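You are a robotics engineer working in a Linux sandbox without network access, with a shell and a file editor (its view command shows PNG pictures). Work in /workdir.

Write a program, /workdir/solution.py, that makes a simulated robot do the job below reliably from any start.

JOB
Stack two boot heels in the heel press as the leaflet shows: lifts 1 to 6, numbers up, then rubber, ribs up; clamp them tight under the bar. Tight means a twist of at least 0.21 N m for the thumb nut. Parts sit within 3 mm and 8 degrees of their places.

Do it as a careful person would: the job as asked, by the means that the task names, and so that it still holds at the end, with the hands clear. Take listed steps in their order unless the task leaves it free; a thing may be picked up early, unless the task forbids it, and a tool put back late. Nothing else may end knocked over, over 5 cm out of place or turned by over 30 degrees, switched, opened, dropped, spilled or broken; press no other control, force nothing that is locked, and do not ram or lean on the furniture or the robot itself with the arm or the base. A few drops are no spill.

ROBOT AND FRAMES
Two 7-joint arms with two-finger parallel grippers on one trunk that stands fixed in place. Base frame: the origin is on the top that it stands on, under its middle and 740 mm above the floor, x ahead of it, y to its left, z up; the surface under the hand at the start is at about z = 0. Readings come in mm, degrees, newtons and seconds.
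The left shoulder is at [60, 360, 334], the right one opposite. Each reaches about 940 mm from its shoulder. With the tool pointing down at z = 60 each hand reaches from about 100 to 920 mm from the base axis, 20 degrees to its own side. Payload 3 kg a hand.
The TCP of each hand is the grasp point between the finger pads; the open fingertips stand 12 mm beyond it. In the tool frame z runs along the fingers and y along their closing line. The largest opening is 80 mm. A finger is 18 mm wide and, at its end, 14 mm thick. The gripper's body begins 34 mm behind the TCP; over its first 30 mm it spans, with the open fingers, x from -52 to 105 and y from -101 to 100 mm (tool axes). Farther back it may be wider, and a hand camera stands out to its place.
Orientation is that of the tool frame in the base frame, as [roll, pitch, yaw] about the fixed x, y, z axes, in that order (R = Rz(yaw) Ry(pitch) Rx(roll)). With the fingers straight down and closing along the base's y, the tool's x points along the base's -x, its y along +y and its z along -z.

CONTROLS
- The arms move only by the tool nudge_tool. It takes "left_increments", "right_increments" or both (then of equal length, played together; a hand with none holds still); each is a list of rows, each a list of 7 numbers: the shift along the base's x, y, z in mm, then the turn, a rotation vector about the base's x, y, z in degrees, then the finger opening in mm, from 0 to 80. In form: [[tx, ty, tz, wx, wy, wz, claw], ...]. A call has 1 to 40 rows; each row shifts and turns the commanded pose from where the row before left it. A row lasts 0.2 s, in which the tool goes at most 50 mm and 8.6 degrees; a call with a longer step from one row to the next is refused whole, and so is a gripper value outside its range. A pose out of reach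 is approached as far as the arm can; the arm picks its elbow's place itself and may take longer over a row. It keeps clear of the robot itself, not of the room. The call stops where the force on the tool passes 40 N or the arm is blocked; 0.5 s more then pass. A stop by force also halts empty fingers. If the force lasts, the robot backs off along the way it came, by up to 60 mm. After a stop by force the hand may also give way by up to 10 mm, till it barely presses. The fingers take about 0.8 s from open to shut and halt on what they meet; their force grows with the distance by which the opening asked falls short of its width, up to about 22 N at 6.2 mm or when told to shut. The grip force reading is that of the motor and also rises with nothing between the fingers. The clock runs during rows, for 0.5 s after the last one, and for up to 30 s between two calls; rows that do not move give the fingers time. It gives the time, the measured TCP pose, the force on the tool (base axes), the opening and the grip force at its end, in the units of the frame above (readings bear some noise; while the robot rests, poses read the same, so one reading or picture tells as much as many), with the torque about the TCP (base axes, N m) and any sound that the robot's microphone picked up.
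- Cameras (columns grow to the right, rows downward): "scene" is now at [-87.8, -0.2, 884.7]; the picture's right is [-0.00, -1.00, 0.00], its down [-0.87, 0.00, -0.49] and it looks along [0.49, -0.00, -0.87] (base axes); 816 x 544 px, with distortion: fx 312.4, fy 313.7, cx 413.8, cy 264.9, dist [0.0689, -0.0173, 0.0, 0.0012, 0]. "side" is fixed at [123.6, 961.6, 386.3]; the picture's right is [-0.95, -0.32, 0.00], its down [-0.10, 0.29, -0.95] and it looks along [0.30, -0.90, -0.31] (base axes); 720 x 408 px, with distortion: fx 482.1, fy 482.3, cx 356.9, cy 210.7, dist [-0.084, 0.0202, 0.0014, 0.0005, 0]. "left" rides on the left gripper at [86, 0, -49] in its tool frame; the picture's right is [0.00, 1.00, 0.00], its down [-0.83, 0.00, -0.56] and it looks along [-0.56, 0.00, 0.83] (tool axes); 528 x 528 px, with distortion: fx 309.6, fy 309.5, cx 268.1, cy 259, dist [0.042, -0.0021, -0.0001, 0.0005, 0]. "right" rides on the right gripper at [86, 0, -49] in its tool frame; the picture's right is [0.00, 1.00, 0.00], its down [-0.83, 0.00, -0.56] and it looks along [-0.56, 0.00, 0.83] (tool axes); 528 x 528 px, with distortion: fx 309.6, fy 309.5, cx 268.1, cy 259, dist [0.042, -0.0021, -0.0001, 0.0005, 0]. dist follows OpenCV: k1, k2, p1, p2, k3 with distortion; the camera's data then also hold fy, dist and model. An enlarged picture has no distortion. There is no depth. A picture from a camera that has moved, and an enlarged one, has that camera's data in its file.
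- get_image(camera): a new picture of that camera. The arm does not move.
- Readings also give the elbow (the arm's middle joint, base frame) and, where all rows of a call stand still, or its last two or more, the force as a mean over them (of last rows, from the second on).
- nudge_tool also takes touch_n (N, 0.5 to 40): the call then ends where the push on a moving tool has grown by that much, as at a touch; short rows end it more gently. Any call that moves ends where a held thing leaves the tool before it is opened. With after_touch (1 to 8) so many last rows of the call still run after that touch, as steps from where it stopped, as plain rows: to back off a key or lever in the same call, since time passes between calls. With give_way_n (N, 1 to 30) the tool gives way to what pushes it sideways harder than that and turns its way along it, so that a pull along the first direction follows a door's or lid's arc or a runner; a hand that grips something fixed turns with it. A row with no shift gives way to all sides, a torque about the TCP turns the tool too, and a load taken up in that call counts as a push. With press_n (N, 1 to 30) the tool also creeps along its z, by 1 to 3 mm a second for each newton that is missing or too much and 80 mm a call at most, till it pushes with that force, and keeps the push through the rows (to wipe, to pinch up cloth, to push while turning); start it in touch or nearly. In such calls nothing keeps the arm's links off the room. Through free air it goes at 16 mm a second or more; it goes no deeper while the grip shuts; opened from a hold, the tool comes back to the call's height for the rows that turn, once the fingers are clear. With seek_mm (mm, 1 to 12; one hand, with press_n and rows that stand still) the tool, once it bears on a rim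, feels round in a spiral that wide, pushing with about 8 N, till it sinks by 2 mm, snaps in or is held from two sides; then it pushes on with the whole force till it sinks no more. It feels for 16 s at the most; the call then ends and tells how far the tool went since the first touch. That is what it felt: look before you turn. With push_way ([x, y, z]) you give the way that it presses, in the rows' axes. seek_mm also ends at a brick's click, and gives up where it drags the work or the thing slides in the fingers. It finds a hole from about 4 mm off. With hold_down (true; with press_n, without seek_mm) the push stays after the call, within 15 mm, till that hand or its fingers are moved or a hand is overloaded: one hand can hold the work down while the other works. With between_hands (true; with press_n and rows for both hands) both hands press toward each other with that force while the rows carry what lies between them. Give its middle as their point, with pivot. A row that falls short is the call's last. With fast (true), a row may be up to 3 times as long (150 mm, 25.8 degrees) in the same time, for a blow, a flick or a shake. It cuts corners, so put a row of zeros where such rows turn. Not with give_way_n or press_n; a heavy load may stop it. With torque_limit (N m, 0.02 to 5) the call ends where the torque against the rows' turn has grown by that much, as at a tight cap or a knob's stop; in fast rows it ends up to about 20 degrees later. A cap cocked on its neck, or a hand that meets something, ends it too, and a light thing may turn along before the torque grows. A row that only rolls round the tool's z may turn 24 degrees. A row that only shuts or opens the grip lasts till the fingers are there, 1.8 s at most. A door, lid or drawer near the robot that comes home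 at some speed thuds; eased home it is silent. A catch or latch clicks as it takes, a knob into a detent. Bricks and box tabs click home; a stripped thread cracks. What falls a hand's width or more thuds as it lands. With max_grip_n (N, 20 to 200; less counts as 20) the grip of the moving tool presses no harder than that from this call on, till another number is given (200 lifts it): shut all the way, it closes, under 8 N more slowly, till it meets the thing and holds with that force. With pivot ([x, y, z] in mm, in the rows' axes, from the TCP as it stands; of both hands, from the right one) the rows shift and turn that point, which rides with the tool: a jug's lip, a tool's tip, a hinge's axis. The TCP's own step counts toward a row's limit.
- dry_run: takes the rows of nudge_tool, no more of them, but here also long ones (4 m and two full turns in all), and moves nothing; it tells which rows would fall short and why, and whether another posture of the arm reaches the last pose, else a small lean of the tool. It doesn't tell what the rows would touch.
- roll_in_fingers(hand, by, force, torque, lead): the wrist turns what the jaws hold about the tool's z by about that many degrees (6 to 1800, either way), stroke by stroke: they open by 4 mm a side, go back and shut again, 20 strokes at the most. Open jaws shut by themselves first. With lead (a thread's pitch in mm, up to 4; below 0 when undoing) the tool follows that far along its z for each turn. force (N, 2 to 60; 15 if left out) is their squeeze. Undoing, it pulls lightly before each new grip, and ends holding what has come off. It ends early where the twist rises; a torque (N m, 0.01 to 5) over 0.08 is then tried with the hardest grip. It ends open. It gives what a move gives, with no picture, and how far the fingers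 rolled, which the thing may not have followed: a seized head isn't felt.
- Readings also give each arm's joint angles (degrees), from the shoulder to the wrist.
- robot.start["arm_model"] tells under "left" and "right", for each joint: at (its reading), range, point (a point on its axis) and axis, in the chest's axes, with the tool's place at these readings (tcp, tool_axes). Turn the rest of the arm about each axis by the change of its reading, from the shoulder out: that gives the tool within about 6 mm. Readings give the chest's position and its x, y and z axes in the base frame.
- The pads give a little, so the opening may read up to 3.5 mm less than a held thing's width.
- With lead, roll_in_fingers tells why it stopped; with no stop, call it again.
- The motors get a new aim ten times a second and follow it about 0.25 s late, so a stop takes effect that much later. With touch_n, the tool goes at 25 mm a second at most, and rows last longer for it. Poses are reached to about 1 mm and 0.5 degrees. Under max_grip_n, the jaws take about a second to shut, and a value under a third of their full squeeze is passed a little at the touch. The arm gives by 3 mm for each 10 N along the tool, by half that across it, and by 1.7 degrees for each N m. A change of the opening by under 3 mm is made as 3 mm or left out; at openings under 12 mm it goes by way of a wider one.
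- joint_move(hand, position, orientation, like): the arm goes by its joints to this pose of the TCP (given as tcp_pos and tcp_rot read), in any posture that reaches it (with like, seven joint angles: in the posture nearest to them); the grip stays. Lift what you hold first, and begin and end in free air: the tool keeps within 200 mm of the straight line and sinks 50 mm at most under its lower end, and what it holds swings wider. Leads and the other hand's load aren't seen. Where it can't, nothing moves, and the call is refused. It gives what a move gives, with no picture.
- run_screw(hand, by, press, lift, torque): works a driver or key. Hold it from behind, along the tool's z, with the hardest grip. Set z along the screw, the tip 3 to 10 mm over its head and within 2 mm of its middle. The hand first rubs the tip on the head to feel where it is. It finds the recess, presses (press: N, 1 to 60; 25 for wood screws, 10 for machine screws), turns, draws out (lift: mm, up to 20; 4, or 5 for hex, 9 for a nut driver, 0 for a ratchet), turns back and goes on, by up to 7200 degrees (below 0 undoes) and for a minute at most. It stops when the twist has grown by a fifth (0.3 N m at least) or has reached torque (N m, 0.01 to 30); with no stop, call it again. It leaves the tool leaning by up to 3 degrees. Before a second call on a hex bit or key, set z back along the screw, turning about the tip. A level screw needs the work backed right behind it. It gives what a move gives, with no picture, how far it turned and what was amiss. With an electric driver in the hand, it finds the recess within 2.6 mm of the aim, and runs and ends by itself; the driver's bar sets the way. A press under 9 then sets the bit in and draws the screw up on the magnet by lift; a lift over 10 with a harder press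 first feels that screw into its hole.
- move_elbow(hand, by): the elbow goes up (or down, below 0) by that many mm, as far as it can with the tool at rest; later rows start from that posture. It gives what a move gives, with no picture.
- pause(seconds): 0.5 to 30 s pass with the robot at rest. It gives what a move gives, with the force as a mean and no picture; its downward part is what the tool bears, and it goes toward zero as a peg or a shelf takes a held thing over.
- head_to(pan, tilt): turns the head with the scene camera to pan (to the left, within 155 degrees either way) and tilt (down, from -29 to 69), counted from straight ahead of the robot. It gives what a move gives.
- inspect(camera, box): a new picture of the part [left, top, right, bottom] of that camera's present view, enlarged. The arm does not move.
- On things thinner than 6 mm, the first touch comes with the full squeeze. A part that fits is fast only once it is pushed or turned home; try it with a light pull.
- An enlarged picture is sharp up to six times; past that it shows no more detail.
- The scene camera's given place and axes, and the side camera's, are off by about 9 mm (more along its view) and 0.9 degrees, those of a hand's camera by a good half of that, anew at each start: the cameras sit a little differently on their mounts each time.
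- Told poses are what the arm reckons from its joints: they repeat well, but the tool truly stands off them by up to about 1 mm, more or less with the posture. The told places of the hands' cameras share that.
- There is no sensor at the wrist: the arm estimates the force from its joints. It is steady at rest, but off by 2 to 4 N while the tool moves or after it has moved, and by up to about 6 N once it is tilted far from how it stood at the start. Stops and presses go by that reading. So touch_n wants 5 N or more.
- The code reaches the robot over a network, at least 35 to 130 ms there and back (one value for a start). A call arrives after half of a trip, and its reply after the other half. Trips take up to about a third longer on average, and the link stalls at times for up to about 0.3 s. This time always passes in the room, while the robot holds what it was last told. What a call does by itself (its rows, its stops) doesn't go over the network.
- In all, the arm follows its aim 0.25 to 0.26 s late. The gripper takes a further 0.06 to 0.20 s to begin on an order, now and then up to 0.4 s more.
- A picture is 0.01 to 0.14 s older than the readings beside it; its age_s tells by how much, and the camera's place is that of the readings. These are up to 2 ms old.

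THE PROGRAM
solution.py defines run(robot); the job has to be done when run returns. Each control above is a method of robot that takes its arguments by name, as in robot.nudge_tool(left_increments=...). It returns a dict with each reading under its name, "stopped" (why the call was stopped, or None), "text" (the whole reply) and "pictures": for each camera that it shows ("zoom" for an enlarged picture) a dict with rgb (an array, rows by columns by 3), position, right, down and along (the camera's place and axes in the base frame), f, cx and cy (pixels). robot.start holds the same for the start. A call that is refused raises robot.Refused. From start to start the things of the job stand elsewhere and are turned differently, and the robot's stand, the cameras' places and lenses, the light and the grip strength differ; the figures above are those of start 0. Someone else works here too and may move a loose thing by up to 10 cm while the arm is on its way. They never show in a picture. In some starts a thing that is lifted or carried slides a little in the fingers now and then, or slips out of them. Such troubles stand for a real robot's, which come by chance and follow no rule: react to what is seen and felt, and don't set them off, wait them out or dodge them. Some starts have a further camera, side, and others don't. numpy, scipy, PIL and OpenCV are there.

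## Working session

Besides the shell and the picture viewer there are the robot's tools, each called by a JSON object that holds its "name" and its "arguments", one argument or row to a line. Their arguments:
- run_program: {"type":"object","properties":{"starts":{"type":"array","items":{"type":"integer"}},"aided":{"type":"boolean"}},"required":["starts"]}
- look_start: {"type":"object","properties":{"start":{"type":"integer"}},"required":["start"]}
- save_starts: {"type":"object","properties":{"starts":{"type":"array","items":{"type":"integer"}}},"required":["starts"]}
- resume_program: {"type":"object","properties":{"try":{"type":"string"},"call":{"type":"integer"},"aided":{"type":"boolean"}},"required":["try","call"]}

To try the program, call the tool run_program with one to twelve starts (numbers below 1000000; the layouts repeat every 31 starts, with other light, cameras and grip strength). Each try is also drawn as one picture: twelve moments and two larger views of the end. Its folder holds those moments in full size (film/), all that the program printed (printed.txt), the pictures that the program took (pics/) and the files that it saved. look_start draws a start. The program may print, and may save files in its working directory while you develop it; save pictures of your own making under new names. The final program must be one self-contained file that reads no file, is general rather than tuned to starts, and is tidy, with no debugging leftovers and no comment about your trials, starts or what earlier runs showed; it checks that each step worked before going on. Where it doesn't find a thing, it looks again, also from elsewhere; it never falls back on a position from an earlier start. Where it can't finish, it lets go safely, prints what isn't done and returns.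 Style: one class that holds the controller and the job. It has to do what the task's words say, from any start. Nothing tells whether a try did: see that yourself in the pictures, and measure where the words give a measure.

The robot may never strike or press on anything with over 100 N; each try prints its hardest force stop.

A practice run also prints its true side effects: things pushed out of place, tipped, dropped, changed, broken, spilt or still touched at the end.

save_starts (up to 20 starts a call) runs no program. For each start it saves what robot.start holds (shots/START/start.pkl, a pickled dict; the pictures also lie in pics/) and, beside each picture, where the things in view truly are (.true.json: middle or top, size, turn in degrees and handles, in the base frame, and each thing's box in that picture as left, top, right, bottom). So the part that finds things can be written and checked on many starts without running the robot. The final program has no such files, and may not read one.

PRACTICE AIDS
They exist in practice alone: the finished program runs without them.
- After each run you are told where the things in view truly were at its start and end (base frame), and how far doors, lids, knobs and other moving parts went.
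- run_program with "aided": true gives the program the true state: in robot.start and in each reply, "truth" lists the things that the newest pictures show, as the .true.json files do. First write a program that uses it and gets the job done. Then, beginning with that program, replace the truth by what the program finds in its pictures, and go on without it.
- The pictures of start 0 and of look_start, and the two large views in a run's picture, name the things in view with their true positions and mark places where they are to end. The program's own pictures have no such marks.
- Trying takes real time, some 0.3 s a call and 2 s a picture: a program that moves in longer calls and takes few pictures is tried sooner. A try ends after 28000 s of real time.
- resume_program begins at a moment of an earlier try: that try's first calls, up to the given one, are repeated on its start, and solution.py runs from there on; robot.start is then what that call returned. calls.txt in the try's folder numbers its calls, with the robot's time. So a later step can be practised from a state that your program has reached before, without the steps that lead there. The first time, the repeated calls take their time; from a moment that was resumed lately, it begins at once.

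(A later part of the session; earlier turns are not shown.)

{"name": "run_program", "arguments": {
  "starts": [200,201,202,203,204,205,206,207,208,209,210,211]
}}

```text
start 200: the program ran to its end; ended at 1574 s after 901 calls; force stops 0; side effects: none; picture: runs/061_start200/film.png
truly, at the start (base frame, mm): heel press middle [220.0, 89.0, 44.0], turned -89.0 degrees; heel lift middle [204.0, 376.0, 4.0], turned -56.0 degrees; heel lift middle [522.0, -76.0, 4.0], turned -85.0 degrees; heel lift middle [222.0, -95.0, 4.0], turned -90.0 degrees; heel lift middle [359.0, 290.0, 4.0], turned -87.0 degrees; heel lift middle [139.0, -85.0, 4.0], turned -119.0 degrees; heel lift middle [463.0, 381.0, 4.0], turned -113.0 degrees; heel lift middle [321.0, -82.0, 4.0], turned -96.0 degrees; heel lift middle [177.0, 255.0, 4.0], turned -95.0 degrees; heel lift middle [430.0, 3.0, 4.0], turned -103.0 degrees; heel lift middle [254.0, 286.0, 4.0], turned -115.0 degrees; heel lift middle [481.0, 272.0, 4.0], turned -88.0 degrees; heel lift middle [415.0, -145.0, 4.0], turned -100.0 degrees; rubber top piece middle [474.0, 149.0, 3.0], turned -79.0 degrees; rubber top piece middle [295.0, -179.0, 3.0], turned -92.0 degrees; clamp bar middle [349.0, 112.0, 6.0], turned -85.0 degrees
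truly, at the end (base frame, mm): heel press middle [218.0, 88.0, 44.0], turned -89.0 degrees; heel lift middle [223.0, 130.0, 17.0], turned -89.0 degrees; heel lift middle [224.0, 46.0, 17.0], turned -89.0 degrees; heel lift middle [223.0, 47.0, 24.0], turned -88.0 degrees; heel lift middle [221.0, 130.0, 24.0], turned -89.0 degrees; heel lift middle [221.0, 46.0, 31.0], turned -89.0 degrees; heel lift middle [219.0, 131.0, 31.0], turned -89.0 degrees; heel lift middle [220.0, 46.0, 38.0], turned -89.0 degrees; heel lift middle [217.0, 131.0, 38.0], turned -89.0 degrees; heel lift middle [219.0, 46.0, 45.0], turned -88.0 degrees; heel lift middle [216.0, 130.0, 45.0], turned -88.0 degrees; heel lift middle [215.0, 130.0, 52.0], turned -89.0 degrees; heel lift middle [217.0, 46.0, 52.0], turned -88.0 degrees; rubber top piece middle [214.0, 130.0, 58.0], turned -89.0 degrees; rubber top piece middle [216.0, 46.0, 58.0], turned -90.0 degrees; clamp bar middle [213.0, 88.0, 67.0], turned 91.0 degrees
Trying again: no clear way for the right arm.
Trying again: the rubber slipped out of the fingers.
Trying again: the rubber slipped out of the fingers.
Both heels are stacked and clamped.

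start 201: the program ran to its end; ended at 1578 s after 916 calls; force stops 1, the hardest at 40 N; side effects: none; picture: runs/061_start201/film.png
truly, at the start (base frame, mm): heel press middle [223.0, 104.0, 44.0], turned -97.0 degrees; heel lift middle [170.0, 295.0, 4.0], turned -88.0 degrees; heel lift middle [361.0, -249.0, 4.0], turned -109.0 degrees; heel lift middle [166.0, -100.0, 4.0], turned -65.0 degrees; heel lift middle [353.0, 271.0, 4.0], turned -99.0 degrees; heel lift middle [251.0, -205.0, 4.0], turned -64.0 degrees; heel lift middle [422.0, 418.0, 4.0], turned -88.0 degrees; heel lift middle [272.0, -86.0, 4.0], turned -72.0 degrees; heel lift middle [249.0, 285.0, 4.0], turned -94.0 degrees; heel lift middle [428.0, -13.0, 4.0], turned -85.0 degrees; heel lift middle [303.0, 410.0, 4.0], turned -87.0 degrees; heel lift middle [464.0, 292.0, 4.0], turned -108.0 degrees; heel lift middle [485.0, -90.0, 4.0], turned -79.0 degrees; rubber top piece middle [446.0, 213.0, 3.0], turned -93.0 degrees; rubber top piece middle [359.0, -71.0, 3.0], turned -90.0 degrees; clamp bar middle [352.0, 102.0, 6.0], turned -89.0 degrees
truly, at the end (base frame, mm): heel press middle [222.0, 104.0, 44.0], turned -97.0 degrees; heel lift middle [233.0, 146.0, 17.0], turned -97.0 degrees; heel lift middle [222.0, 61.0, 17.0], turned -97.0 degrees; heel lift middle [221.0, 62.0, 24.0], turned -97.0 degrees; heel lift middle [232.0, 145.0, 24.0], turned -97.0 degrees; heel lift middle [219.0, 62.0, 31.0], turned -97.0 degrees; heel lift middle [230.0, 146.0, 31.0], turned -97.0 degrees; heel lift middle [218.0, 63.0, 38.0], turned -97.0 degrees; heel lift middle [228.0, 145.0, 38.0], turned -97.0 degrees; heel lift middle [216.0, 63.0, 45.0],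 turned -97.0 degrees; heel lift middle [227.0, 146.0, 45.0], turned -97.0 degrees; heel lift middle [226.0, 146.0, 52.0], turned -97.0 degrees; heel lift middle [215.0, 63.0, 52.0], turned -97.0 degrees; rubber top piece middle [224.0, 146.0, 58.0], turned -97.0 degrees; rubber top piece middle [213.0, 63.0, 58.0], turned -97.0 degrees; clamp bar middle [217.0, 105.0, 67.0], turned 83.0 degrees
Trying again: the lift 1 does not go on.
Trying again: the lift 1 slipped out of the fingers.
Trying again: the lift 3 does not lie as it did.
Both heels are stacked and clamped.

start 202: the program ran to its end; ended at 1470 s after 865 calls; force stops 0; side effects: none; picture: runs/061_start202/film.png
truly, at the start (base frame, mm): heel press middle [257.0, 98.0, 44.0], turned -83.0 degrees; heel lift middle [213.0, 363.0, 4.0], turned -64.0 degrees; heel lift middle [350.0, -252.0, 4.0], turned -68.0 degrees; heel lift middle [161.0, -94.0, 4.0], turned -79.0 degrees; heel lift middle [353.0, 281.0, 4.0], turned -92.0 degrees; heel lift middle [222.0, -174.0, 4.0], turned -102.0 degrees; heel lift middle [434.0, 347.0, 4.0], turned -90.0 degrees; heel lift middle [284.0, -77.0, 4.0], turned -93.0 degrees; heel lift middle [133.0, 224.0, 4.0], turned -110.0 degrees; heel lift middle [464.0, 12.0, 4.0], turned -89.0 degrees; heel lift middle [327.0, 354.0, 4.0], turned -99.0 degrees; heel lift middle [462.0, 254.0, 4.0], turned -122.0 degrees; heel lift middle [445.0, -58.0, 4.0], turned -105.0 degrees; rubber top piece middle [463.0, 176.0, 3.0], turned -93.0 degrees; rubber top piece middle [373.0, -90.0, 3.0], turned -87.0 degrees; clamp bar middle [371.0, 102.0, 6.0], turned -86.0 degrees
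truly, at the end (base frame, mm): heel press middle [254.0, 99.0, 44.0], turned -82.0 degrees; heel lift middle [253.0, 141.0, 17.0], turned -82.0 degrees; heel lift middle [265.0, 58.0, 17.0], turned -82.0 degrees; heel lift middle [263.0, 58.0, 24.0], turned -81.0 degrees; heel lift middle [251.0, 141.0, 24.0], turned -81.0 degrees; heel lift middle [262.0, 57.0, 31.0], turned -81.0 degrees; heel lift middle [249.0, 140.0, 31.0], turned -81.0 degrees; heel lift middle [260.0, 57.0, 38.0], turned -81.0 degrees; heel lift middle [248.0, 140.0, 38.0], turned -81.0 degrees; heel lift middle [258.0, 57.0, 45.0], turned -81.0 degrees; heel lift middle [246.0, 140.0, 45.0], turned -81.0 degrees; heel lift middle [245.0, 140.0, 52.0], turned -82.0 degrees; heel lift middle [258.0, 57.0, 52.0], turned -82.0 degrees; rubber top piece middle [244.0, 139.0, 58.0], turned -81.0 degrees; rubber top piece middle [256.0, 57.0, 58.0], turned -82.0 degrees; clamp bar middle [249.0, 97.0, 67.0], turned -82.0 degrees
Both heels are stacked and clamped.

start 203: the program ran to its end; ended at 1842 s after 1102 calls; force stops 0; side effects: none; picture: runs/061_start203/film.png
truly, at the start (base frame, mm): heel press middle [221.0, 312.0, 44.0], turned -103.0 degrees; heel lift middle [140.0, 550.0, 4.0], turned -99.0 degrees; heel lift middle [468.0, 31.0, 4.0], turned -82.0 degrees; heel lift middle [224.0, 104.0, 4.0], turned -93.0 degrees; heel lift middle [338.0, 482.0, 4.0], turned -90.0 degrees; heel lift middle [257.0, -11.0, 4.0], turned -73.0 degrees; heel lift middle [433.0, 558.0, 4.0], turned -101.0 degrees; heel lift middle [349.0, 120.0, 4.0], turned -98.0 degrees; heel lift middle [244.0, 514.0, 4.0], turned -60.0 degrees; heel lift middle [485.0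, 228.0, 4.0], turned -108.0 degrees; heel lift middle [332.0, 602.0, 4.0], turned -114.0 degrees; heel lift middle [448.0, 456.0, 4.0], turned -105.0 degrees; heel lift middle [461.0, 120.0, 4.0], turned -82.0 degrees; rubber top piece middle [499.0, 356.0, 3.0], turned -86.0 degrees; rubber top piece middle [340.0, -2.0, 3.0], turned -117.0 degrees; clamp bar middle [341.0, 279.0, 6.0], turned -83.0 degrees
truly, at the end (base frame, mm): heel press middle [228.0, 286.0, 44.0], turned -95.0 degrees; heel lift middle [238.0, 328.0, 17.0], turned -95.0 degrees; heel lift middle [229.0, 244.0, 17.0], turned -96.0 degrees; heel lift middle [228.0, 244.0, 24.0], turned -96.0 degrees; heel lift middle [235.0, 328.0, 24.0], turned -95.0 degrees; heel lift middle [226.0, 244.0, 31.0], turned -96.0 degrees; heel lift middle [234.0, 328.0, 31.0], turned -95.0 degrees; heel lift middle [225.0, 244.0, 38.0], turned -95.0 degrees; heel lift middle [232.0, 328.0, 38.0], turned -95.0 degrees; heel lift middle [224.0, 244.0, 45.0], turned -95.0 degrees; heel lift middle [231.0, 328.0, 45.0], turned -95.0 degrees; heel lift middle [230.0, 329.0, 52.0], turned -95.0 degrees; heel lift middle [222.0, 244.0, 52.0], turned -96.0 degrees; rubber top piece middle [229.0, 329.0, 58.0], turned -95.0 degrees; rubber top piece middle [221.0, 244.0, 58.0], turned -96.0 degrees; clamp bar middle [223.0, 286.0, 67.0], turned -95.0 degrees
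Both heels are stacked and clamped.

start 204: the program ran to its end; ended at 1430 s after 806 calls; force stops 0; side effects: none; picture: runs/061_start204/film.png
truly, at the start (base frame, mm): heel press middle [223.0, 91.0, 44.0], turned -93.0 degrees; heel lift middle [245.0, 374.0, 4.0], turned -76.0 degrees; heel lift middle [463.0, -208.0, 4.0], turned -69.0 degrees; heel lift middle [247.0, -90.0, 4.0], turned -81.0 degrees; heel lift middle [334.0, 285.0, 4.0], turned -98.0 degrees; heel lift middle [229.0, -199.0, 4.0], turned -89.0 degrees; heel lift middle [461.0, 365.0, 4.0], turned -88.0 degrees; heel lift middle [334.0, -47.0, 4.0], turned -98.0 degrees; heel lift middle [212.0, 264.0, 4.0], turned -72.0 degrees; heel lift middle [423.0, 9.0, 4.0], turned -111.0 degrees; heel lift middle [376.0, 367.0, 4.0], turned -109.0 degrees; heel lift middle [486.0, 284.0, 4.0], turned -55.0 degrees; heel lift middle [438.0, -88.0, 4.0], turned -95.0 degrees; rubber top piece middle [474.0, 184.0, 3.0], turned -67.0 degrees; rubber top piece middle [381.0, -201.0, 3.0], turned -73.0 degrees; clamp bar middle [344.0, 115.0, 6.0], turned -94.0 degrees
truly, at the end (base frame, mm): heel press middle [224.0, 89.0, 44.0], turned -93.0 degrees; heel lift middle [232.0, 130.0, 17.0], turned -93.0 degrees; heel lift middle [226.0, 46.0, 17.0], turned -93.0 degrees; heel lift middle [225.0, 46.0, 24.0], turned -93.0 degrees; heel lift middle [230.0, 130.0, 24.0], turned -93.0 degrees; heel lift middle [223.0, 47.0, 31.0], turned -93.0 degrees; heel lift middle [228.0, 131.0, 31.0], turned -93.0 degrees; heel lift middle [221.0, 47.0, 38.0], turned -93.0 degrees; heel lift middle [227.0, 131.0, 38.0], turned -93.0 degrees; heel lift middle [220.0,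 47.0, 45.0], turned -93.0 degrees; heel lift middle [225.0, 131.0, 45.0], turned -93.0 degrees; heel lift middle [224.0, 131.0, 52.0], turned -93.0 degrees; heel lift middle [219.0, 47.0, 52.0], turned -93.0 degrees; rubber top piece middle [222.0, 131.0, 58.0], turned -93.0 degrees; rubber top piece middle [217.0, 47.0, 58.0], turned -93.0 degrees; clamp bar middle [218.0, 89.0, 67.0], turned -93.0 degrees
Trying again: the nut slipped out of the fingers.
Both heels are stacked and clamped.

start 205: the program ran to its end; ended at 1588 s after 897 calls; force stops 0; side effects: none; picture: runs/061_start205/film.png
truly, at the start (base frame, mm): heel press middle [235.0, 293.0, 44.0], turned -104.0 degrees; heel lift middle [242.0, 606.0, 4.0], turned -61.0 degrees; heel lift middle [418.0, -26.0, 4.0], turned -101.0 degrees; heel lift middle [219.0, 122.0, 4.0], turned -95.0 degrees; heel lift middle [347.0, 478.0, 4.0], turned -86.0 degrees; heel lift middle [156.0, 45.0, 4.0], turned -87.0 degrees; heel lift middle [434.0, 593.0, 4.0], turned -95.0 degrees; heel lift middle [346.0, 106.0, 4.0], turned -91.0 degrees; heel lift middle [182.0, 496.0, 4.0], turned -112.0 degrees; heel lift middle [479.0, 237.0, 4.0], turned -124.0 degrees; heel lift middle [261.0, 502.0, 4.0], turned -94.0 degrees; heel lift middle [468.0, 477.0, 4.0], turned -95.0 degrees; heel lift middle [415.0, 82.0, 4.0], turned -91.0 degrees; rubber top piece middle [439.0, 377.0, 3.0], turned -85.0 degrees; rubber top piece middle [295.0, 7.0, 3.0], turned -58.0 degrees; clamp bar middle [360.0, 316.0, 6.0], turned -82.0 degrees
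truly, at the end (base frame, mm): heel press middle [241.0, 283.0, 44.0], turned -101.0 degrees; heel lift middle [253.0, 324.0, 17.0], turned -100.0 degrees; heel lift middle [238.0, 241.0, 17.0], turned -101.0 degrees; heel lift middle [236.0, 241.0, 24.0], turned -100.0 degrees; heel lift middle [252.0, 324.0, 24.0], turned -100.0 degrees; heel lift middle [235.0, 241.0, 31.0], turned -100.0 degrees; heel lift middle [250.0, 325.0, 31.0], turned -100.0 degrees; heel lift middle [234.0, 242.0, 38.0], turned -100.0 degrees; heel lift middle [249.0, 325.0, 38.0], turned -100.0 degrees; heel lift middle [232.0, 242.0, 45.0], turned -100.0 degrees; heel lift middle [248.0, 325.0, 45.0], turned -100.0 degrees; heel lift middle [247.0, 325.0, 52.0], turned -100.0 degrees; heel lift middle [231.0, 242.0, 52.0], turned -100.0 degrees; rubber top piece middle [245.0, 326.0, 58.0], turned -100.0 degrees; rubber top piece middle [230.0, 242.0, 58.0], turned -101.0 degrees; clamp bar middle [236.0, 283.0, 67.0], turned -101.0 degrees
Trying again: the lift 1 does not lie as it did.
Trying again: the fingers did not close on the lift 1.
Both heels are stacked and clamped.

start 206: the program ran to its end; ended at 1646 s after 938 calls; force stops 0; side effects: none; picture: runs/061_start206/film.png
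truly, at the start (base frame, mm): heel press middle [245.0, 299.0, 44.0], turned -97.0 degrees; heel lift middle [135.0, 531.0, 4.0], turned -105.0 degrees; heel lift middle [466.0, 21.0, 4.0], turned -54.0 degrees; heel lift middle [177.0, 120.0, 4.0], turned -80.0 degrees; heel lift middle [328.0, 496.0, 4.0], turned -87.0 degrees; heel lift middle [192.0, 40.0, 4.0], turned -99.0 degrees; heel lift middle [507.0, 503.0, 4.0], turned -89.0 degrees; heel lift middle [357.0, 100.0, 4.0], turned -89.0 degrees; heel lift middle [249.0, 472.0, 4.0], turned -93.0 degrees; heel lift middle [449.0, 235.0, 4.0], turned -100.0 degrees; heel lift middle [256.0, 587.0, 4.0], turned -52.0 degrees; heel lift middle [414.0, 494.0, 4.0], turned -85.0 degrees; heel lift middle [440.0, 131.0, 4.0], turned -78.0 degrees; rubber top piece middle [440.0, 389.0, 3.0], turned -111.0 degrees; rubber top piece middle [341.0, 9.0, 3.0], turned -75.0 degrees; clamp bar middle [355.0, 308.0, 6.0], turned -95.0 degrees
truly, at the end (base frame, mm): heel press middle [247.0, 298.0, 44.0], turned -98.0 degrees; heel lift middle [259.0, 339.0, 17.0], turned -98.0 degrees; heel lift middle [247.0, 256.0, 17.0], turned -98.0 degrees; heel lift middle [246.0, 256.0, 24.0], turned -98.0 degrees; heel lift middle [256.0, 340.0, 24.0], turned -98.0 degrees; heel lift middle [244.0, 256.0, 31.0], turned -98.0 degrees; heel lift middle [255.0, 340.0, 31.0], turned -98.0 degrees; heel lift middle [241.0, 257.0, 38.0], turned -98.0 degrees; heel lift middle [253.0, 340.0, 38.0], turned -98.0 degrees; heel lift middle [240.0, 257.0, 45.0], turned -98.0 degrees; heel lift middle [252.0, 340.0, 45.0], turned -98.0 degrees; heel lift middle [251.0, 340.0, 52.0], turned -98.0 degrees; heel lift middle [240.0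, 257.0, 52.0], turned -98.0 degrees; rubber top piece middle [250.0, 341.0, 58.0], turned -98.0 degrees; rubber top piece middle [238.0, 257.0, 58.0], turned -98.0 degrees; clamp bar middle [242.0, 298.0, 67.0], turned -98.0 degrees
Trying again: a finger met something beside the bar.
Both heels are stacked and clamped.

start 207: the program ran to its end; ended at 1906 s after 1137 calls; force stops 0; side effects: none; picture: runs/061_start207/film.png
truly, at the start (base frame, mm): heel press middle [255.0, 289.0, 44.0], turned -89.0 degrees; heel lift middle [159.0, 515.0, 4.0], turned -130.0 degrees; heel lift middle [453.0, -16.0, 4.0], turned -101.0 degrees; heel lift middle [156.0, 173.0, 4.0], turned -85.0 degrees; heel lift middle [356.0, 476.0, 4.0], turned -98.0 degrees; heel lift middle [246.0, 43.0, 4.0], turned -125.0 degrees; heel lift middle [432.0, 598.0, 4.0], turned -68.0 degrees; heel lift middle [333.0, 107.0, 4.0], turned -72.0 degrees; heel lift middle [261.0, 477.0, 4.0], turned -101.0 degrees; heel lift middle [444.0, 235.0, 4.0], turned -78.0 degrees; heel lift middle [337.0, 569.0, 4.0], turned -89.0 degrees; heel lift middle [453.0, 465.0, 4.0], turned -90.0 degrees; heel lift middle [448.0, 161.0, 4.0], turned -113.0 degrees; rubber top piece middle [481.0, 392.0, 3.0], turned -72.0 degrees; rubber top piece middle [331.0, 9.0, 3.0], turned -73.0 degrees; clamp bar middle [375.0, 282.0, 6.0], turned -89.0 degrees
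truly, at the end (base frame, mm): heel press middle [257.0, 288.0, 44.0], turned -89.0 degrees; heel lift middle [262.0, 330.0, 17.0], turned -89.0 degrees; heel lift middle [262.0, 246.0, 17.0], turned -89.0 degrees; heel lift middle [261.0, 246.0, 24.0], turned -90.0 degrees; heel lift middle [259.0, 330.0, 24.0], turned -89.0 degrees; heel lift middle [259.0, 246.0, 31.0], turned -89.0 degrees; heel lift middle [258.0, 330.0, 31.0], turned -89.0 degrees; heel lift middle [258.0, 246.0, 38.0], turned -89.0 degrees; heel lift middle [257.0, 330.0, 38.0], turned -89.0 degrees; heel lift middle [256.0, 246.0, 45.0], turned -89.0 degrees; heel lift middle [255.0, 330.0, 45.0], turned -89.0 degrees; heel lift middle [254.0, 330.0, 52.0], turned -89.0 degrees; heel lift middle [255.0, 246.0, 52.0], turned -89.0 degrees; rubber top piece middle [253.0, 330.0, 58.0], turned -89.0 degrees; rubber top piece middle [253.0, 246.0, 58.0], turned -89.0 degrees; clamp bar middle [252.0, 288.0, 67.0], turned 91.0 degrees
Both heels are stacked and clamped.

start 208: the program ran to its end; ended at 1855 s after 1102 calls; force stops 0; side effects: none; picture: runs/061_start208/film.png
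truly, at the start (base frame, mm): heel press middle [247.0, 200.0, 44.0], turned -91.0 degrees; heel lift middle [147.0, 460.0, 4.0], turned -98.0 degrees; heel lift middle [486.0, -66.0, 4.0], turned -81.0 degrees; heel lift middle [177.0, 18.0, 4.0], turned -92.0 degrees; heel lift middle [331.0, 398.0, 4.0], turned -102.0 degrees; heel lift middle [197.0, -86.0, 4.0], turned -88.0 degrees; heel lift middle [465.0, 493.0, 4.0], turned -128.0 degrees; heel lift middle [331.0, 18.0, 4.0], turned -106.0 degrees; heel lift middle [239.0, 388.0, 4.0], turned -91.0 degrees; heel lift middle [431.0, 99.0, 4.0], turned -82.0 degrees; heel lift middle [284.0, 508.0, 4.0], turned -108.0 degrees; heel lift middle [467.0, 361.0, 4.0], turned -68.0 degrees; heel lift middle [422.0, 9.0, 4.0], turned -97.0 degrees; rubber top piece middle [433.0, 286.0, 3.0], turned -82.0 degrees; rubber top piece middle [317.0, -92.0, 3.0], turned -125.0 degrees; clamp bar middle [361.0, 190.0, 6.0], turned -88.0 degrees
truly, at the end (base frame, mm): heel press middle [242.0, 198.0, 44.0], turned -94.0 degrees; heel lift middle [251.0, 240.0, 17.0], turned -93.0 degrees; heel lift middle [244.0, 156.0, 17.0], turned -94.0 degrees; heel lift middle [242.0, 156.0, 24.0], turned -94.0 degrees; heel lift middle [248.0, 240.0, 24.0], turned -94.0 degrees; heel lift middle [241.0, 156.0, 31.0], turned -94.0 degrees; heel lift middle [247.0, 240.0, 31.0], turned -94.0 degrees; heel lift middle [240.0, 156.0, 38.0], turned -94.0 degrees; heel lift middle [245.0, 240.0, 38.0], turned -94.0 degrees; heel lift middle [238.0, 157.0, 45.0], turned -94.0 degrees; heel lift middle [244.0, 240.0, 45.0], turned -94.0 degrees; heel lift middle [243.0, 240.0, 52.0], turned -94.0 degrees; heel lift middle [237.0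, 157.0, 52.0], turned -94.0 degrees; rubber top piece middle [242.0, 241.0, 58.0], turned -93.0 degrees; rubber top piece middle [235.0, 157.0, 58.0], turned -94.0 degrees; clamp bar middle [237.0, 199.0, 67.0], turned -94.0 degrees
Trying again: the lift 2 does not lie as it did.
Both heels are stacked and clamped.

start 209: the program ran to its end; ended at 1458 s after 837 calls; force stops 0; side effects: none; picture: runs/061_start209/film.png
truly, at the start (base frame, mm): heel press middle [227.0, 115.0, 44.0], turned -93.0 degrees; heel lift middle [229.0, 368.0, 4.0], turned -110.0 degrees; heel lift middle [408.0, -237.0, 4.0], turned -85.0 degrees; heel lift middle [196.0, -66.0, 4.0], turned -59.0 degrees; heel lift middle [337.0, 291.0, 4.0], turned -121.0 degrees; heel lift middle [127.0, -174.0, 4.0], turned -66.0 degrees; heel lift middle [483.0, 383.0, 4.0], turned -111.0 degrees; heel lift middle [326.0, -71.0, 4.0], turned -76.0 degrees; heel lift middle [235.0, 279.0, 4.0], turned -91.0 degrees; heel lift middle [478.0, 5.0, 4.0], turned -113.0 degrees; heel lift middle [338.0, 418.0, 4.0], turned -81.0 degrees; heel lift middle [442.0, 266.0, 4.0], turned -59.0 degrees; heel lift middle [403.0, -155.0, 4.0], turned -108.0 degrees; rubber top piece middle [476.0, 192.0, 3.0], turned -101.0 degrees; rubber top piece middle [228.0, -205.0, 3.0], turned -87.0 degrees; clamp bar middle [371.0, 91.0, 6.0], turned -95.0 degrees
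truly, at the end (base frame, mm): heel press middle [227.0, 116.0, 44.0], turned -92.0 degrees; heel lift middle [234.0, 158.0, 17.0], turned -92.0 degrees; heel lift middle [231.0, 74.0, 17.0], turned -91.0 degrees; heel lift middle [229.0, 74.0, 24.0], turned -93.0 degrees; heel lift middle [232.0, 158.0, 24.0], turned -92.0 degrees; heel lift middle [227.0, 74.0, 31.0], turned -92.0 degrees; heel lift middle [231.0, 158.0, 31.0], turned -92.0 degrees; heel lift middle [226.0, 74.0, 38.0], turned -92.0 degrees; heel lift middle [229.0, 158.0, 38.0], turned -92.0 degrees; heel lift middle [225.0, 74.0, 45.0], turned -92.0 degrees; heel lift middle [228.0, 158.0, 45.0], turned -92.0 degrees; heel lift middle [226.0, 158.0, 52.0], turned -92.0 degrees; heel lift middle [224.0, 74.0, 52.0], turned -92.0 degrees; rubber top piece middle [224.0, 158.0, 58.0], turned -92.0 degrees; rubber top piece middle [221.0, 74.0, 58.0], turned -92.0 degrees; clamp bar middle [222.0, 116.0, 67.0], turned -92.0 degrees
Trying again: the lift 2 does not lie as it did.
Both heels are stacked and clamped.

start 210: the program ran to its end; ended at 1738 s after 1005 calls; force stops 0; side effects: none; picture: runs/061_start210/film.png
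truly, at the start (base frame, mm): heel press middle [219.0, 299.0, 44.0], turned -87.0 degrees; heel lift middle [131.0, 489.0, 4.0], turned -89.0 degrees; heel lift middle [429.0, 0.0, 4.0], turned -109.0 degrees; heel lift middle [220.0, 118.0, 4.0], turned -99.0 degrees; heel lift middle [337.0, 488.0, 4.0], turned -109.0 degrees; heel lift middle [236.0, -15.0, 4.0], turned -95.0 degrees; heel lift middle [496.0, 557.0, 4.0], turned -123.0 degrees; heel lift middle [348.0, 131.0, 4.0], turned -105.0 degrees; heel lift middle [234.0, 493.0, 4.0], turned -84.0 degrees; heel lift middle [477.0, 225.0, 4.0], turned -93.0 degrees; heel lift middle [363.0, 609.0, 4.0], turned -77.0 degrees; heel lift middle [466.0, 461.0, 4.0], turned -119.0 degrees; heel lift middle [476.0, 103.0, 4.0], turned -95.0 degrees; rubber top piece middle [463.0, 372.0, 3.0], turned -73.0 degrees; rubber top piece middle [307.0, 11.0, 3.0], turned -91.0 degrees; clamp bar middle [375.0, 315.0, 6.0], turned -86.0 degrees
truly, at the end (base frame, mm): heel press middle [218.0, 298.0, 44.0], turned -88.0 degrees; heel lift middle [222.0, 341.0, 17.0], turned -87.0 degrees; heel lift middle [225.0, 257.0, 17.0], turned -87.0 degrees; heel lift middle [223.0, 257.0, 24.0], turned -87.0 degrees; heel lift middle [221.0, 341.0, 24.0], turned -88.0 degrees; heel lift middle [222.0, 257.0, 31.0], turned -87.0 degrees; heel lift middle [219.0, 341.0, 31.0], turned -88.0 degrees; heel lift middle [220.0, 257.0, 38.0], turned -87.0 degrees; heel lift middle [217.0, 341.0, 38.0], turned -88.0 degrees; heel lift middle [219.0, 257.0, 45.0], turned -87.0 degrees; heel lift middle [216.0, 341.0, 45.0], turned -87.0 degrees; heel lift middle [214.0, 341.0, 52.0], turned -87.0 degrees; heel lift middle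 [218.0, 257.0, 52.0], turned -87.0 degrees; rubber top piece middle [213.0, 341.0, 58.0], turned -87.0 degrees; rubber top piece middle [217.0, 257.0, 58.0], turned -88.0 degrees; clamp bar middle [213.0, 299.0, 67.0], turned -88.0 degrees
Trying again: no clear way for the left arm.
Both heels are stacked and clamped.

start 211: the program ran to its end; ended at 1321 s after 761 calls; force stops 0; side effects: none; picture: runs/061_start211/film.png
truly, at the start (base frame, mm): heel press middle [243.0, 117.0, 44.0], turned -92.0 degrees; heel lift middle [228.0, 409.0, 4.0], turned -76.0 degrees; heel lift middle [419.0, -221.0, 4.0], turned -63.0 degrees; heel lift middle [177.0, -81.0, 4.0], turned -128.0 degrees; heel lift middle [353.0, 274.0, 4.0], turned -94.0 degrees; heel lift middle [153.0, -199.0, 4.0], turned -101.0 degrees; heel lift middle [450.0, 396.0, 4.0], turned -61.0 degrees; heel lift middle [356.0, -80.0, 4.0], turned -94.0 degrees; heel lift middle [135.0, 152.0, 4.0], turned -87.0 degrees; heel lift middle [445.0, 20.0, 4.0], turned -111.0 degrees; heel lift middle [274.0, 302.0, 4.0], turned -73.0 degrees; heel lift middle [462.0, 307.0, 4.0], turned -65.0 degrees; heel lift middle [490.0, -79.0, 4.0], turned -105.0 degrees; rubber top piece middle [456.0, 186.0, 3.0], turned -86.0 degrees; rubber top piece middle [287.0, -91.0, 3.0], turned -100.0 degrees; clamp bar middle [360.0, 104.0, 6.0], turned -86.0 degrees
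truly, at the end (base frame, mm): heel press middle [243.0, 116.0, 44.0], turned -92.0 degrees; heel lift middle [250.0, 158.0, 17.0], turned -92.0 degrees; heel lift middle [246.0, 74.0, 17.0], turned -92.0 degrees; heel lift middle [245.0, 74.0, 24.0], turned -92.0 degrees; heel lift middle [247.0, 158.0, 24.0], turned -92.0 degrees; heel lift middle [243.0, 74.0, 31.0], turned -92.0 degrees; heel lift middle [246.0, 158.0, 31.0], turned -92.0 degrees; heel lift middle [241.0, 74.0, 38.0], turned -92.0 degrees; heel lift middle [245.0, 158.0, 38.0], turned -92.0 degrees; heel lift middle [240.0, 75.0, 45.0], turned -92.0 degrees; heel lift middle [244.0, 158.0, 45.0], turned -92.0 degrees; heel lift middle [242.0, 159.0, 52.0], turned -92.0 degrees; heel lift middle [239.0, 75.0, 52.0], turned -92.0 degrees; rubber top piece middle [241.0, 159.0, 58.0], turned -92.0 degrees; rubber top piece middle [237.0, 75.0, 58.0], turned -92.0 degrees; clamp bar middle [237.0, 117.0, 67.0], turned -92.0 degrees
Both heels are stacked and clamped.
```

```bash
cd /workdir/runs; ls 061_start201; ls 061_start201/film 061_start201/pics | head -30; grep -n -i "force\b.*stop\|stopped" 061_start201/calls.txt | head -20 | cut -c1-260; head -5 061_start201/calls.txt | cut -c1-300; cmp /workdir/solution.py <(cd /workdir/dev; python3 - <<'EOF'
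s=open('/workdir/dev/src/a_head.py').read()+open('/workdir/dev/src/b_job.py').read()
print(''.join(l for l in s.splitlines(True) if not l.rstrip().endswith('#DEV')),end='')
EOF
) && echo same; cp /workdir/solution.py /workdir/dev/final_061.py
```

```text
calls.txt
film
film.png
pics
printed.txt
solution.py
061_start201/film:
00_0s.png
01_45s.png
02_101s.png
03_152s.png
04_267s.png
05_368s.png
06_580s.png
07_794s.png
08_983s.png
09_1150s.png
10_1419s.png
11_1578s.png

061_start201/pics:
000_left.json
000_left.png
000_right.json
000_right.png
000_scene.json
000_scene.png
000_side.json
000_side.png
010_zoom.json
010_zoom.png
011_zoom.json
011_zoom.png
012_zoom.json
012_zoom.png
017_zoom.json
1 1.9 s nudge_tool
2 3.1 s nudge_tool
3 5.0 s nudge_tool
4 12.5 s nudge_tool
5 14.9 s joint_move
same
```

View /workdir/runs/061_start201/film.png

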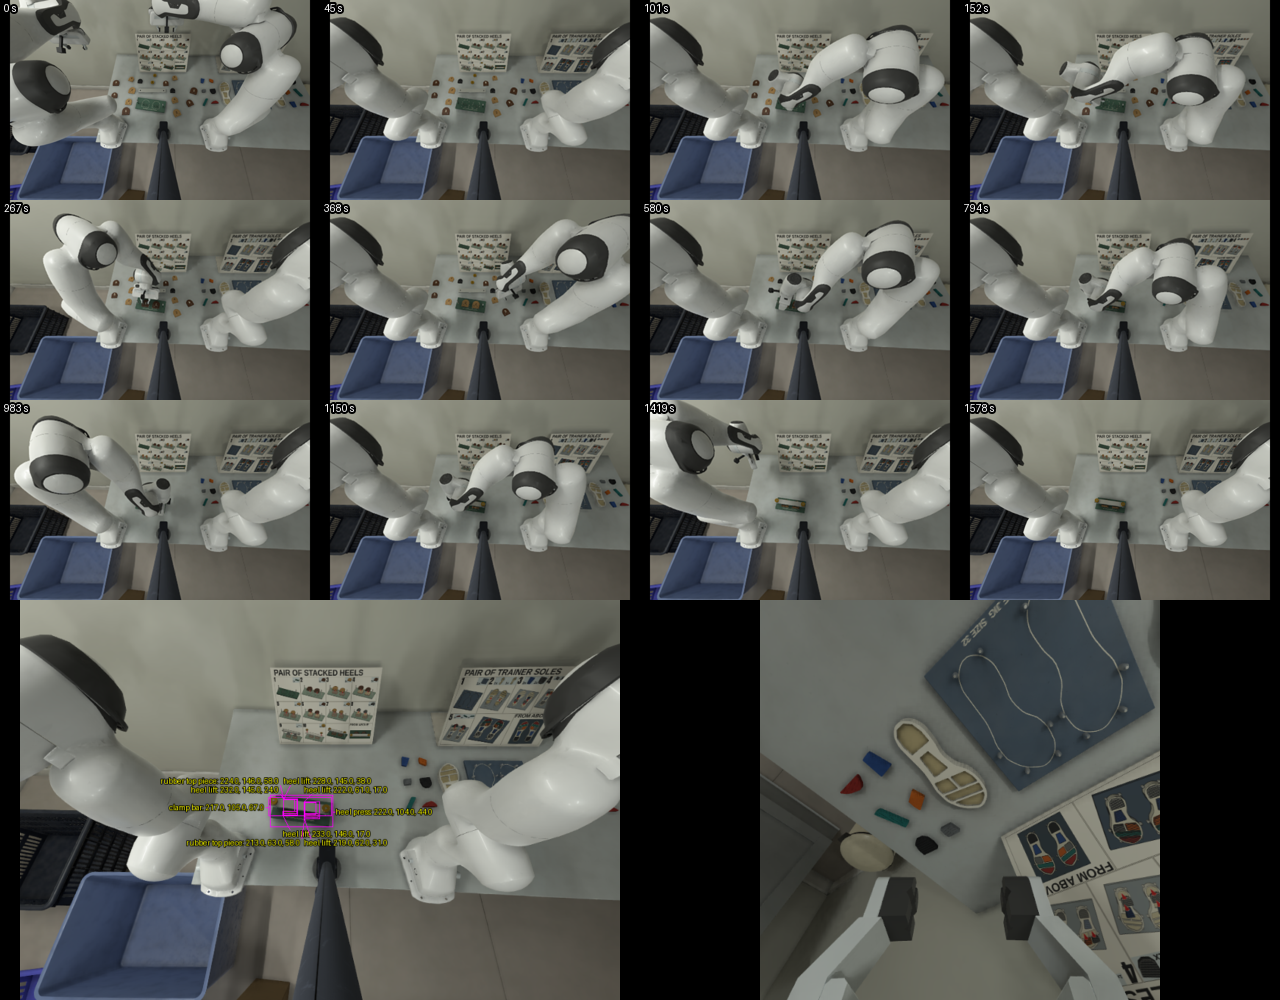

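```bash
cd /workdir/runs/061_start201; sed -n 25,130p calls.txt | awk '{printf "%s:%s:%s ", $1,$2,substr($4,1,5)}'; echo; ls pics/*.png | sed -n 5,50p | xargs -n1 basename | tr '\n' ' '; cat pics/017_zoom.json | head -30
```

```text
25:51.3:nudge 26:51.4:inspe 27:57.5:joint 28:58.4:nudge 29:58.5:inspe 30:61.7:joint 31:62.7:nudge 32:62.7:inspe 33:66.1:joint 34:68.6:joint 35:68.7:inspe 36:69.1:inspe 37:71.0:inspe 38:71.1:inspe 39:71.2:inspe 40:71.2:inspe 41:71.3:inspe 42:71.4:inspe 43:83.1:inspe 44:88.0:joint 45:90.1:joint 46:91.9:nudge 47:91.9:inspe 48:93.3:nudge 49:95.5:nudge 50:97.2:nudge 51:99.7:nudge 52:101.3:joint 53:102.0:nudge 54:102.1:inspe 55:103.5:nudge 56:103.6:inspe 57:105.2:nudge 58:110.3:nudge 59:110.4:inspe 60:111.8:nudge 61:111.8:inspe 62:113.2:nudge 63:118.6:nudge 64:118.6:inspe 65:120.0:nudge 66:120.1:inspe 67:121.5:nudge 68:126.7:nudge 69:126.7:inspe 70:128.1:nudge 71:128.2:inspe 72:129.8:nudge 73:134.9:nudge 74:135.0:inspe 75:137.3:nudge 76:139.5:joint 77:142.0:nudge 78:144.6:nudge 79:145.7:nudge 80:148.5:nudge 81:148.5:inspe 82:151.3:joint 83:152.5:nudge 84:152.5:inspe 85:156.3:joint 86:158.9:joint 87:158.9:inspe 88:159.0:inspe 89:159.1:inspe 90:159.2:inspe 91:159.2:inspe 92:159.3:inspe 93:159.4:inspe 94:176.3:joint 95:177.3:joint 96:178.3:nudge 97:178.3:inspe 98:182.3:joint 99:184.1:nudge 100:184.2:inspe 101:185.6:nudge 102:187.7:nudge 103:189.1:nudge 104:191.6:nudge 105:193.6:joint 106:194.4:nudge 107:194.4:inspe 108:195.8:nudge 109:195.9:inspe 110:197.5:nudge 111:201.5:nudge 112:201.5:inspe 113:202.7:nudge 114:204.9:nudge 115:204.9:inspe 116:209.5:joint 117:213.3:joint 118:215.3:joint 119:218.1:joint 120:220.8:joint 121:222.4:nudge 122:222.5:inspe 123:223.9:nudge 124:226.0:nudge 125:227.8:nudge 126:231.6:nudge 127:232.7:nudge 128:233.9:nudge 129:236.4:nudge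 130:236.5:inspe 
010_zoom.png 011_zoom.png 012_zoom.png 017_zoom.png 021_zoom.png 025_zoom.png 033_zoom.png 037_zoom.png 041_zoom.png 045_zoom.png 046_zoom.png 047_zoom.png 048_zoom.png 049_zoom.png 050_zoom.png 051_zoom.png 052_zoom.png 053_zoom.png 059_zoom.png 068_zoom.png 070_zoom.png 074_zoom.png 076_zoom.png 080_zoom.png 082_zoom.png 086_zoom.png 088_zoom.png 092_zoom.png 100_zoom.png 104_zoom.png 107_zoom.png 108_zoom.png 109_zoom.png 110_zoom.png 111_zoom.png 112_zoom.png 113_zoom.png 118_zoom.png 121_zoom.png 129_zoom.png 131_zoom.png 135_zoom.png 138_zoom.png 146_zoom.png 155_zoom.png 161_zoom.png {"position": [288.8, 183.5, 232.1], "right": [0.8673, -0.4978, -0.0029], "down": [-0.4527, -0.7911, 0.4111], "along": [-0.207, -0.3553, -0.9115], "f": 457.7, "cx": 262.9, "cy": 263.8, "age_s": 0.041}
```

```bash
cd /workdir/runs/061_start201/pics; python3 - <<'EOF'
import cv2,numpy as np
n=[59,68,70,74,76,88,92,100,104,118,121,129]
ims=[]
for k in n:
    im=cv2.resize(cv2.imread(f'{k:03d}_zoom.png'),(400,400)); cv2.putText(im,str(k),(5,25),0,0.8,(0,255,255),2); ims.append(im)
cv2.imwrite('/tmp/m.png',np.vstack([np.hstack(ims[i:i+4]) for i in range(0,12,4)]))
EOF
```

```text
(no output)
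```

View /tmp/m.png

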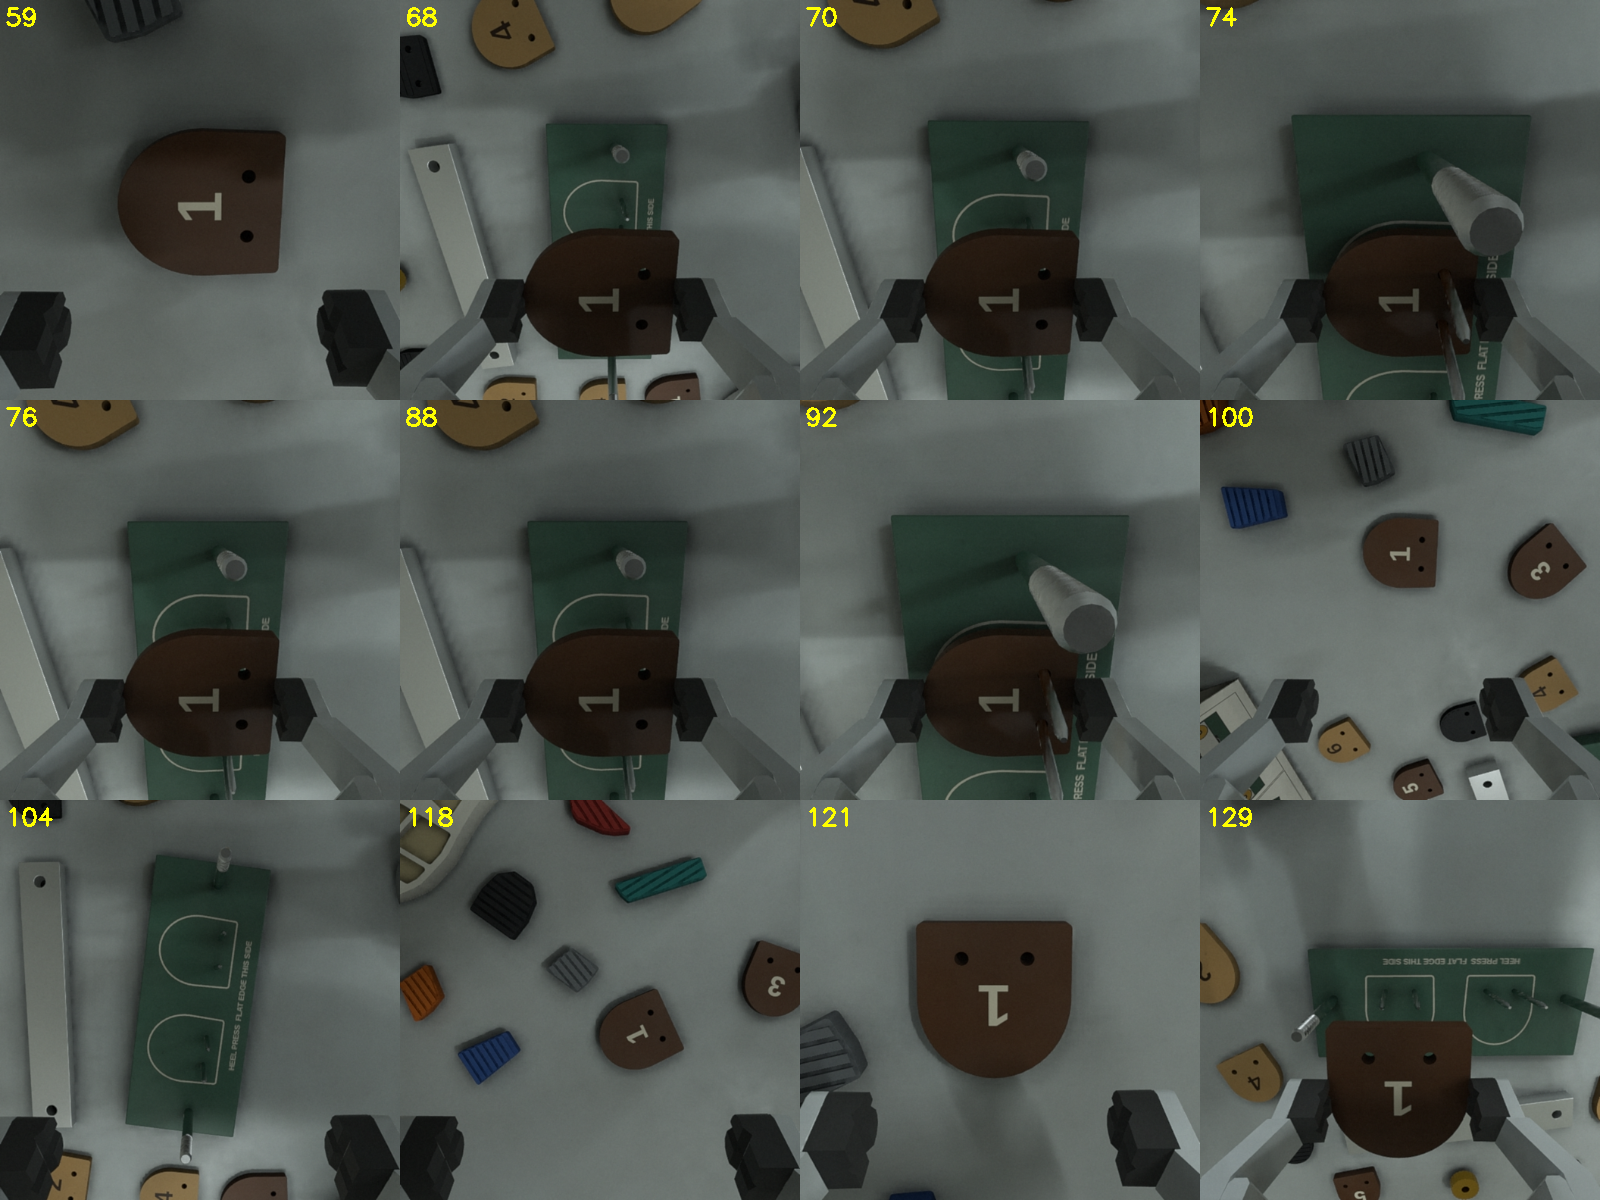

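```bash
cd /workdir/dev; cat src/z_dev.py; cat e21.py | head -30; cat sl.sh; grep -h " thread " /workdir/runs/060_*/notes.txt | awk '{print $(NF-1)}' | sort -n | awk '{a[NR]=$1} END{print NR; for(i=1;i<=25;i++) printf "%s ", a[i]; print ""}'
```

```text
# ============================================================================ development only
import resource, pickle, time, traceback, base64, os
np.set_printoptions(precision=2, suppress=True, linewidth=200)
LOG, NOTES, COUNT = [], [], [0]
def say(*a):
    with open("notes.txt", "a") as f: f.write(f"[{COUNT[0]}] " + " ".join(f"{x:.2f}" if isinstance(x, float) else str(x) for x in a) + "\n")
def ASIDE(attempt): return 0
def checkpoint(job):
    state = {k: v for k, v in job.__dict__.items() if k not in ("robot", "now") and not callable(v)}
    state["now"] = {k: v for k, v in job.now.items() if k not in ("pictures", "text", "truth")}
    pickle.dump((COUNT[0], state), open(f"state_{len(job.placed):02d}.pkl", "wb"))
    say("checkpoint", len(job.placed))
_fit = fit
def fit(shot, kind, guess, spread, blockers=(), reach=3.0):
    f = _fit(shot, kind, guess, spread, blockers, reach)
    d = inv(guess) @ f.frame
    LOG[shot.index]["fits"].append(dict(kind=kind, guess=guess.copy(), spread=spread, frame=f.frame.copy(), seen=f.seen, match=f.match, holes=f.holes, blockers=blockers))
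    say(f"  fit#{shot.index} {kind} at", f.frame[:3, 3].round(1), "d", np.r_[d[:3, 3], turn_of(d)].round(1), f"seen {f.seen:.2f} match {f.match:.2f} holes {f.holes:.2f}")
    return f
_look = HeelPressJob.look
def look(self, camera, centre=None, radius=None):
    shot = _look(self, camera, centre, radius); shot.index = len(LOG)
    LOG.append(dict(call=COUNT[0], cam=camera, eye=shot.eye, focal=shot.focal, centre=shot.centre, spheres=shot.spheres, fits=[],
                    png=len(LOG), state={k: v for k, v in self.now.items() if k not in ("pictures", "text", "truth")}))
    os.makedirs("shots", exist_ok=True); cv2.imwrite(f"shots/{shot.index}.png", shot.image.astype(np.uint8)); pickle.dump(LOG, open("log.pkl", "wb"))
    return shot
HeelPressJob.look = look
class Spy:
    def __init__(self, robot):
        self.robot, self.start, self.Refused = robot, robot.start, robot.Refused
    def __getattr__(self, name):
        def go(**k):
            COUNT[0] += 1
            try:
                r = getattr(self.robot, name)(**k)
            except self.Refused as e:
                say("  REFUSED", name, np.round(k.get("like", 0)), str(e)[:200]); raise
            if name not in ("inspect", "dry_run", "get_image"):
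                h = k.get("hand") or ("left" if "left_increments" in k else "right")
                extra = np.round(np.subtract(r[h + "_joint angles"], k["like"])) if "like" in k else ""
                say("   ", name[:5], h[0], f"t{r['time']:.0f}", np.round(r[h + "_tcp_pos"], 1), "q", np.round(r[h + "_joint angles"]).astype(int), extra, "F", np.round(r[h + "_contact_force"], 1), "w", r[h + "_gripper_width"], r["stopped"] or "",
                    *[f"{x}: {r[x]}" for x in r if "sound" in x or "heard" in x])
            return r
        return go
def run(robot):
    t = time.time()
    try:
        if RESUME:
            job = HeelPressJob.__new__(HeelPressJob)
            COUNT[0], state = pickle.loads(base64.b64decode(RESUME)); job.__dict__.update(state)
            job.robot = Spy(robot); job.now.update(robot.start)
        else:
            job = HeelPressJob(Spy(robot))
        (EXPERIMENT or HeelPressJob.run)(job)
        print("placed", len(job.placed))
    except Exception:
        print(traceback.format_exc()[-900:])
    finally:
        pickle.dump(LOG, open("log.pkl", "wb"))
        print("calls", COUNT[0], "pictures", len(LOG), "real", round(time.time() - t), "cpu", round(time.process_time()), "MB", resource.getrusage(resource.RUSAGE_SELF).ru_maxrss >> 10)
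EXPERIMENT = None
def EXPERIMENT(job):
    job.persist(job.prepare)
    job.seats = job.seats[-3:]
    job.survey("bar")
    seek, once = job.seek, []
    def hang(hand, width):
        if width == 4 and not once:
            once.append(1); R = job.press[:3, :3]; base = job.tool(hand)
            d = [(-2.5, 0), (0, 2.5), (2.5, 0)][int(job.press[1, 3]) % 3]
            for h, k in ((12, 0), (12, 1), (-1.5, 1)): job.glide(hand, pose(R @ (k * d[0], k * d[1], h)) @ base, step=2)
            print("hung", d, ((job.tool(hand) @ job.held.hold)[2, 3] - 61).round(1))
        else:
            z = job.tool(hand)[2, 3]; seek(hand, width); print("seek", (job.tool(hand)[2, 3] - z).round(1))
    job.seek = hang
    for n in (1, 2, 3): job.persist(job.build, n)
    checkpoint(job)
    nuts = job.seats[-2:]; job.run_down(nuts); job.tighten(nuts)
    job.withdraw()
# sl.sh RUN_START from to [f = with fits]
awk -F'[][]' -v a=$2 -v b=$3 '$2>=a && $2<=b' /workdir/runs/${1:0:3}_start${1:4}/notes.txt | { [ -n "$4" ] && cat || grep -v 'fit#'; } | sed 's/  */ /g; s/\[ /[/g; s/ \]/]/g' | cut -c1-150
218
0.28 0.44 0.60 0.70 0.74 0.75 0.75 0.77 0.77 0.79 0.79 0.80 0.80 0.80 0.81 0.82 0.82 0.83 0.84 0.84 0.84 0.85 0.85 0.86 0.87 
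```

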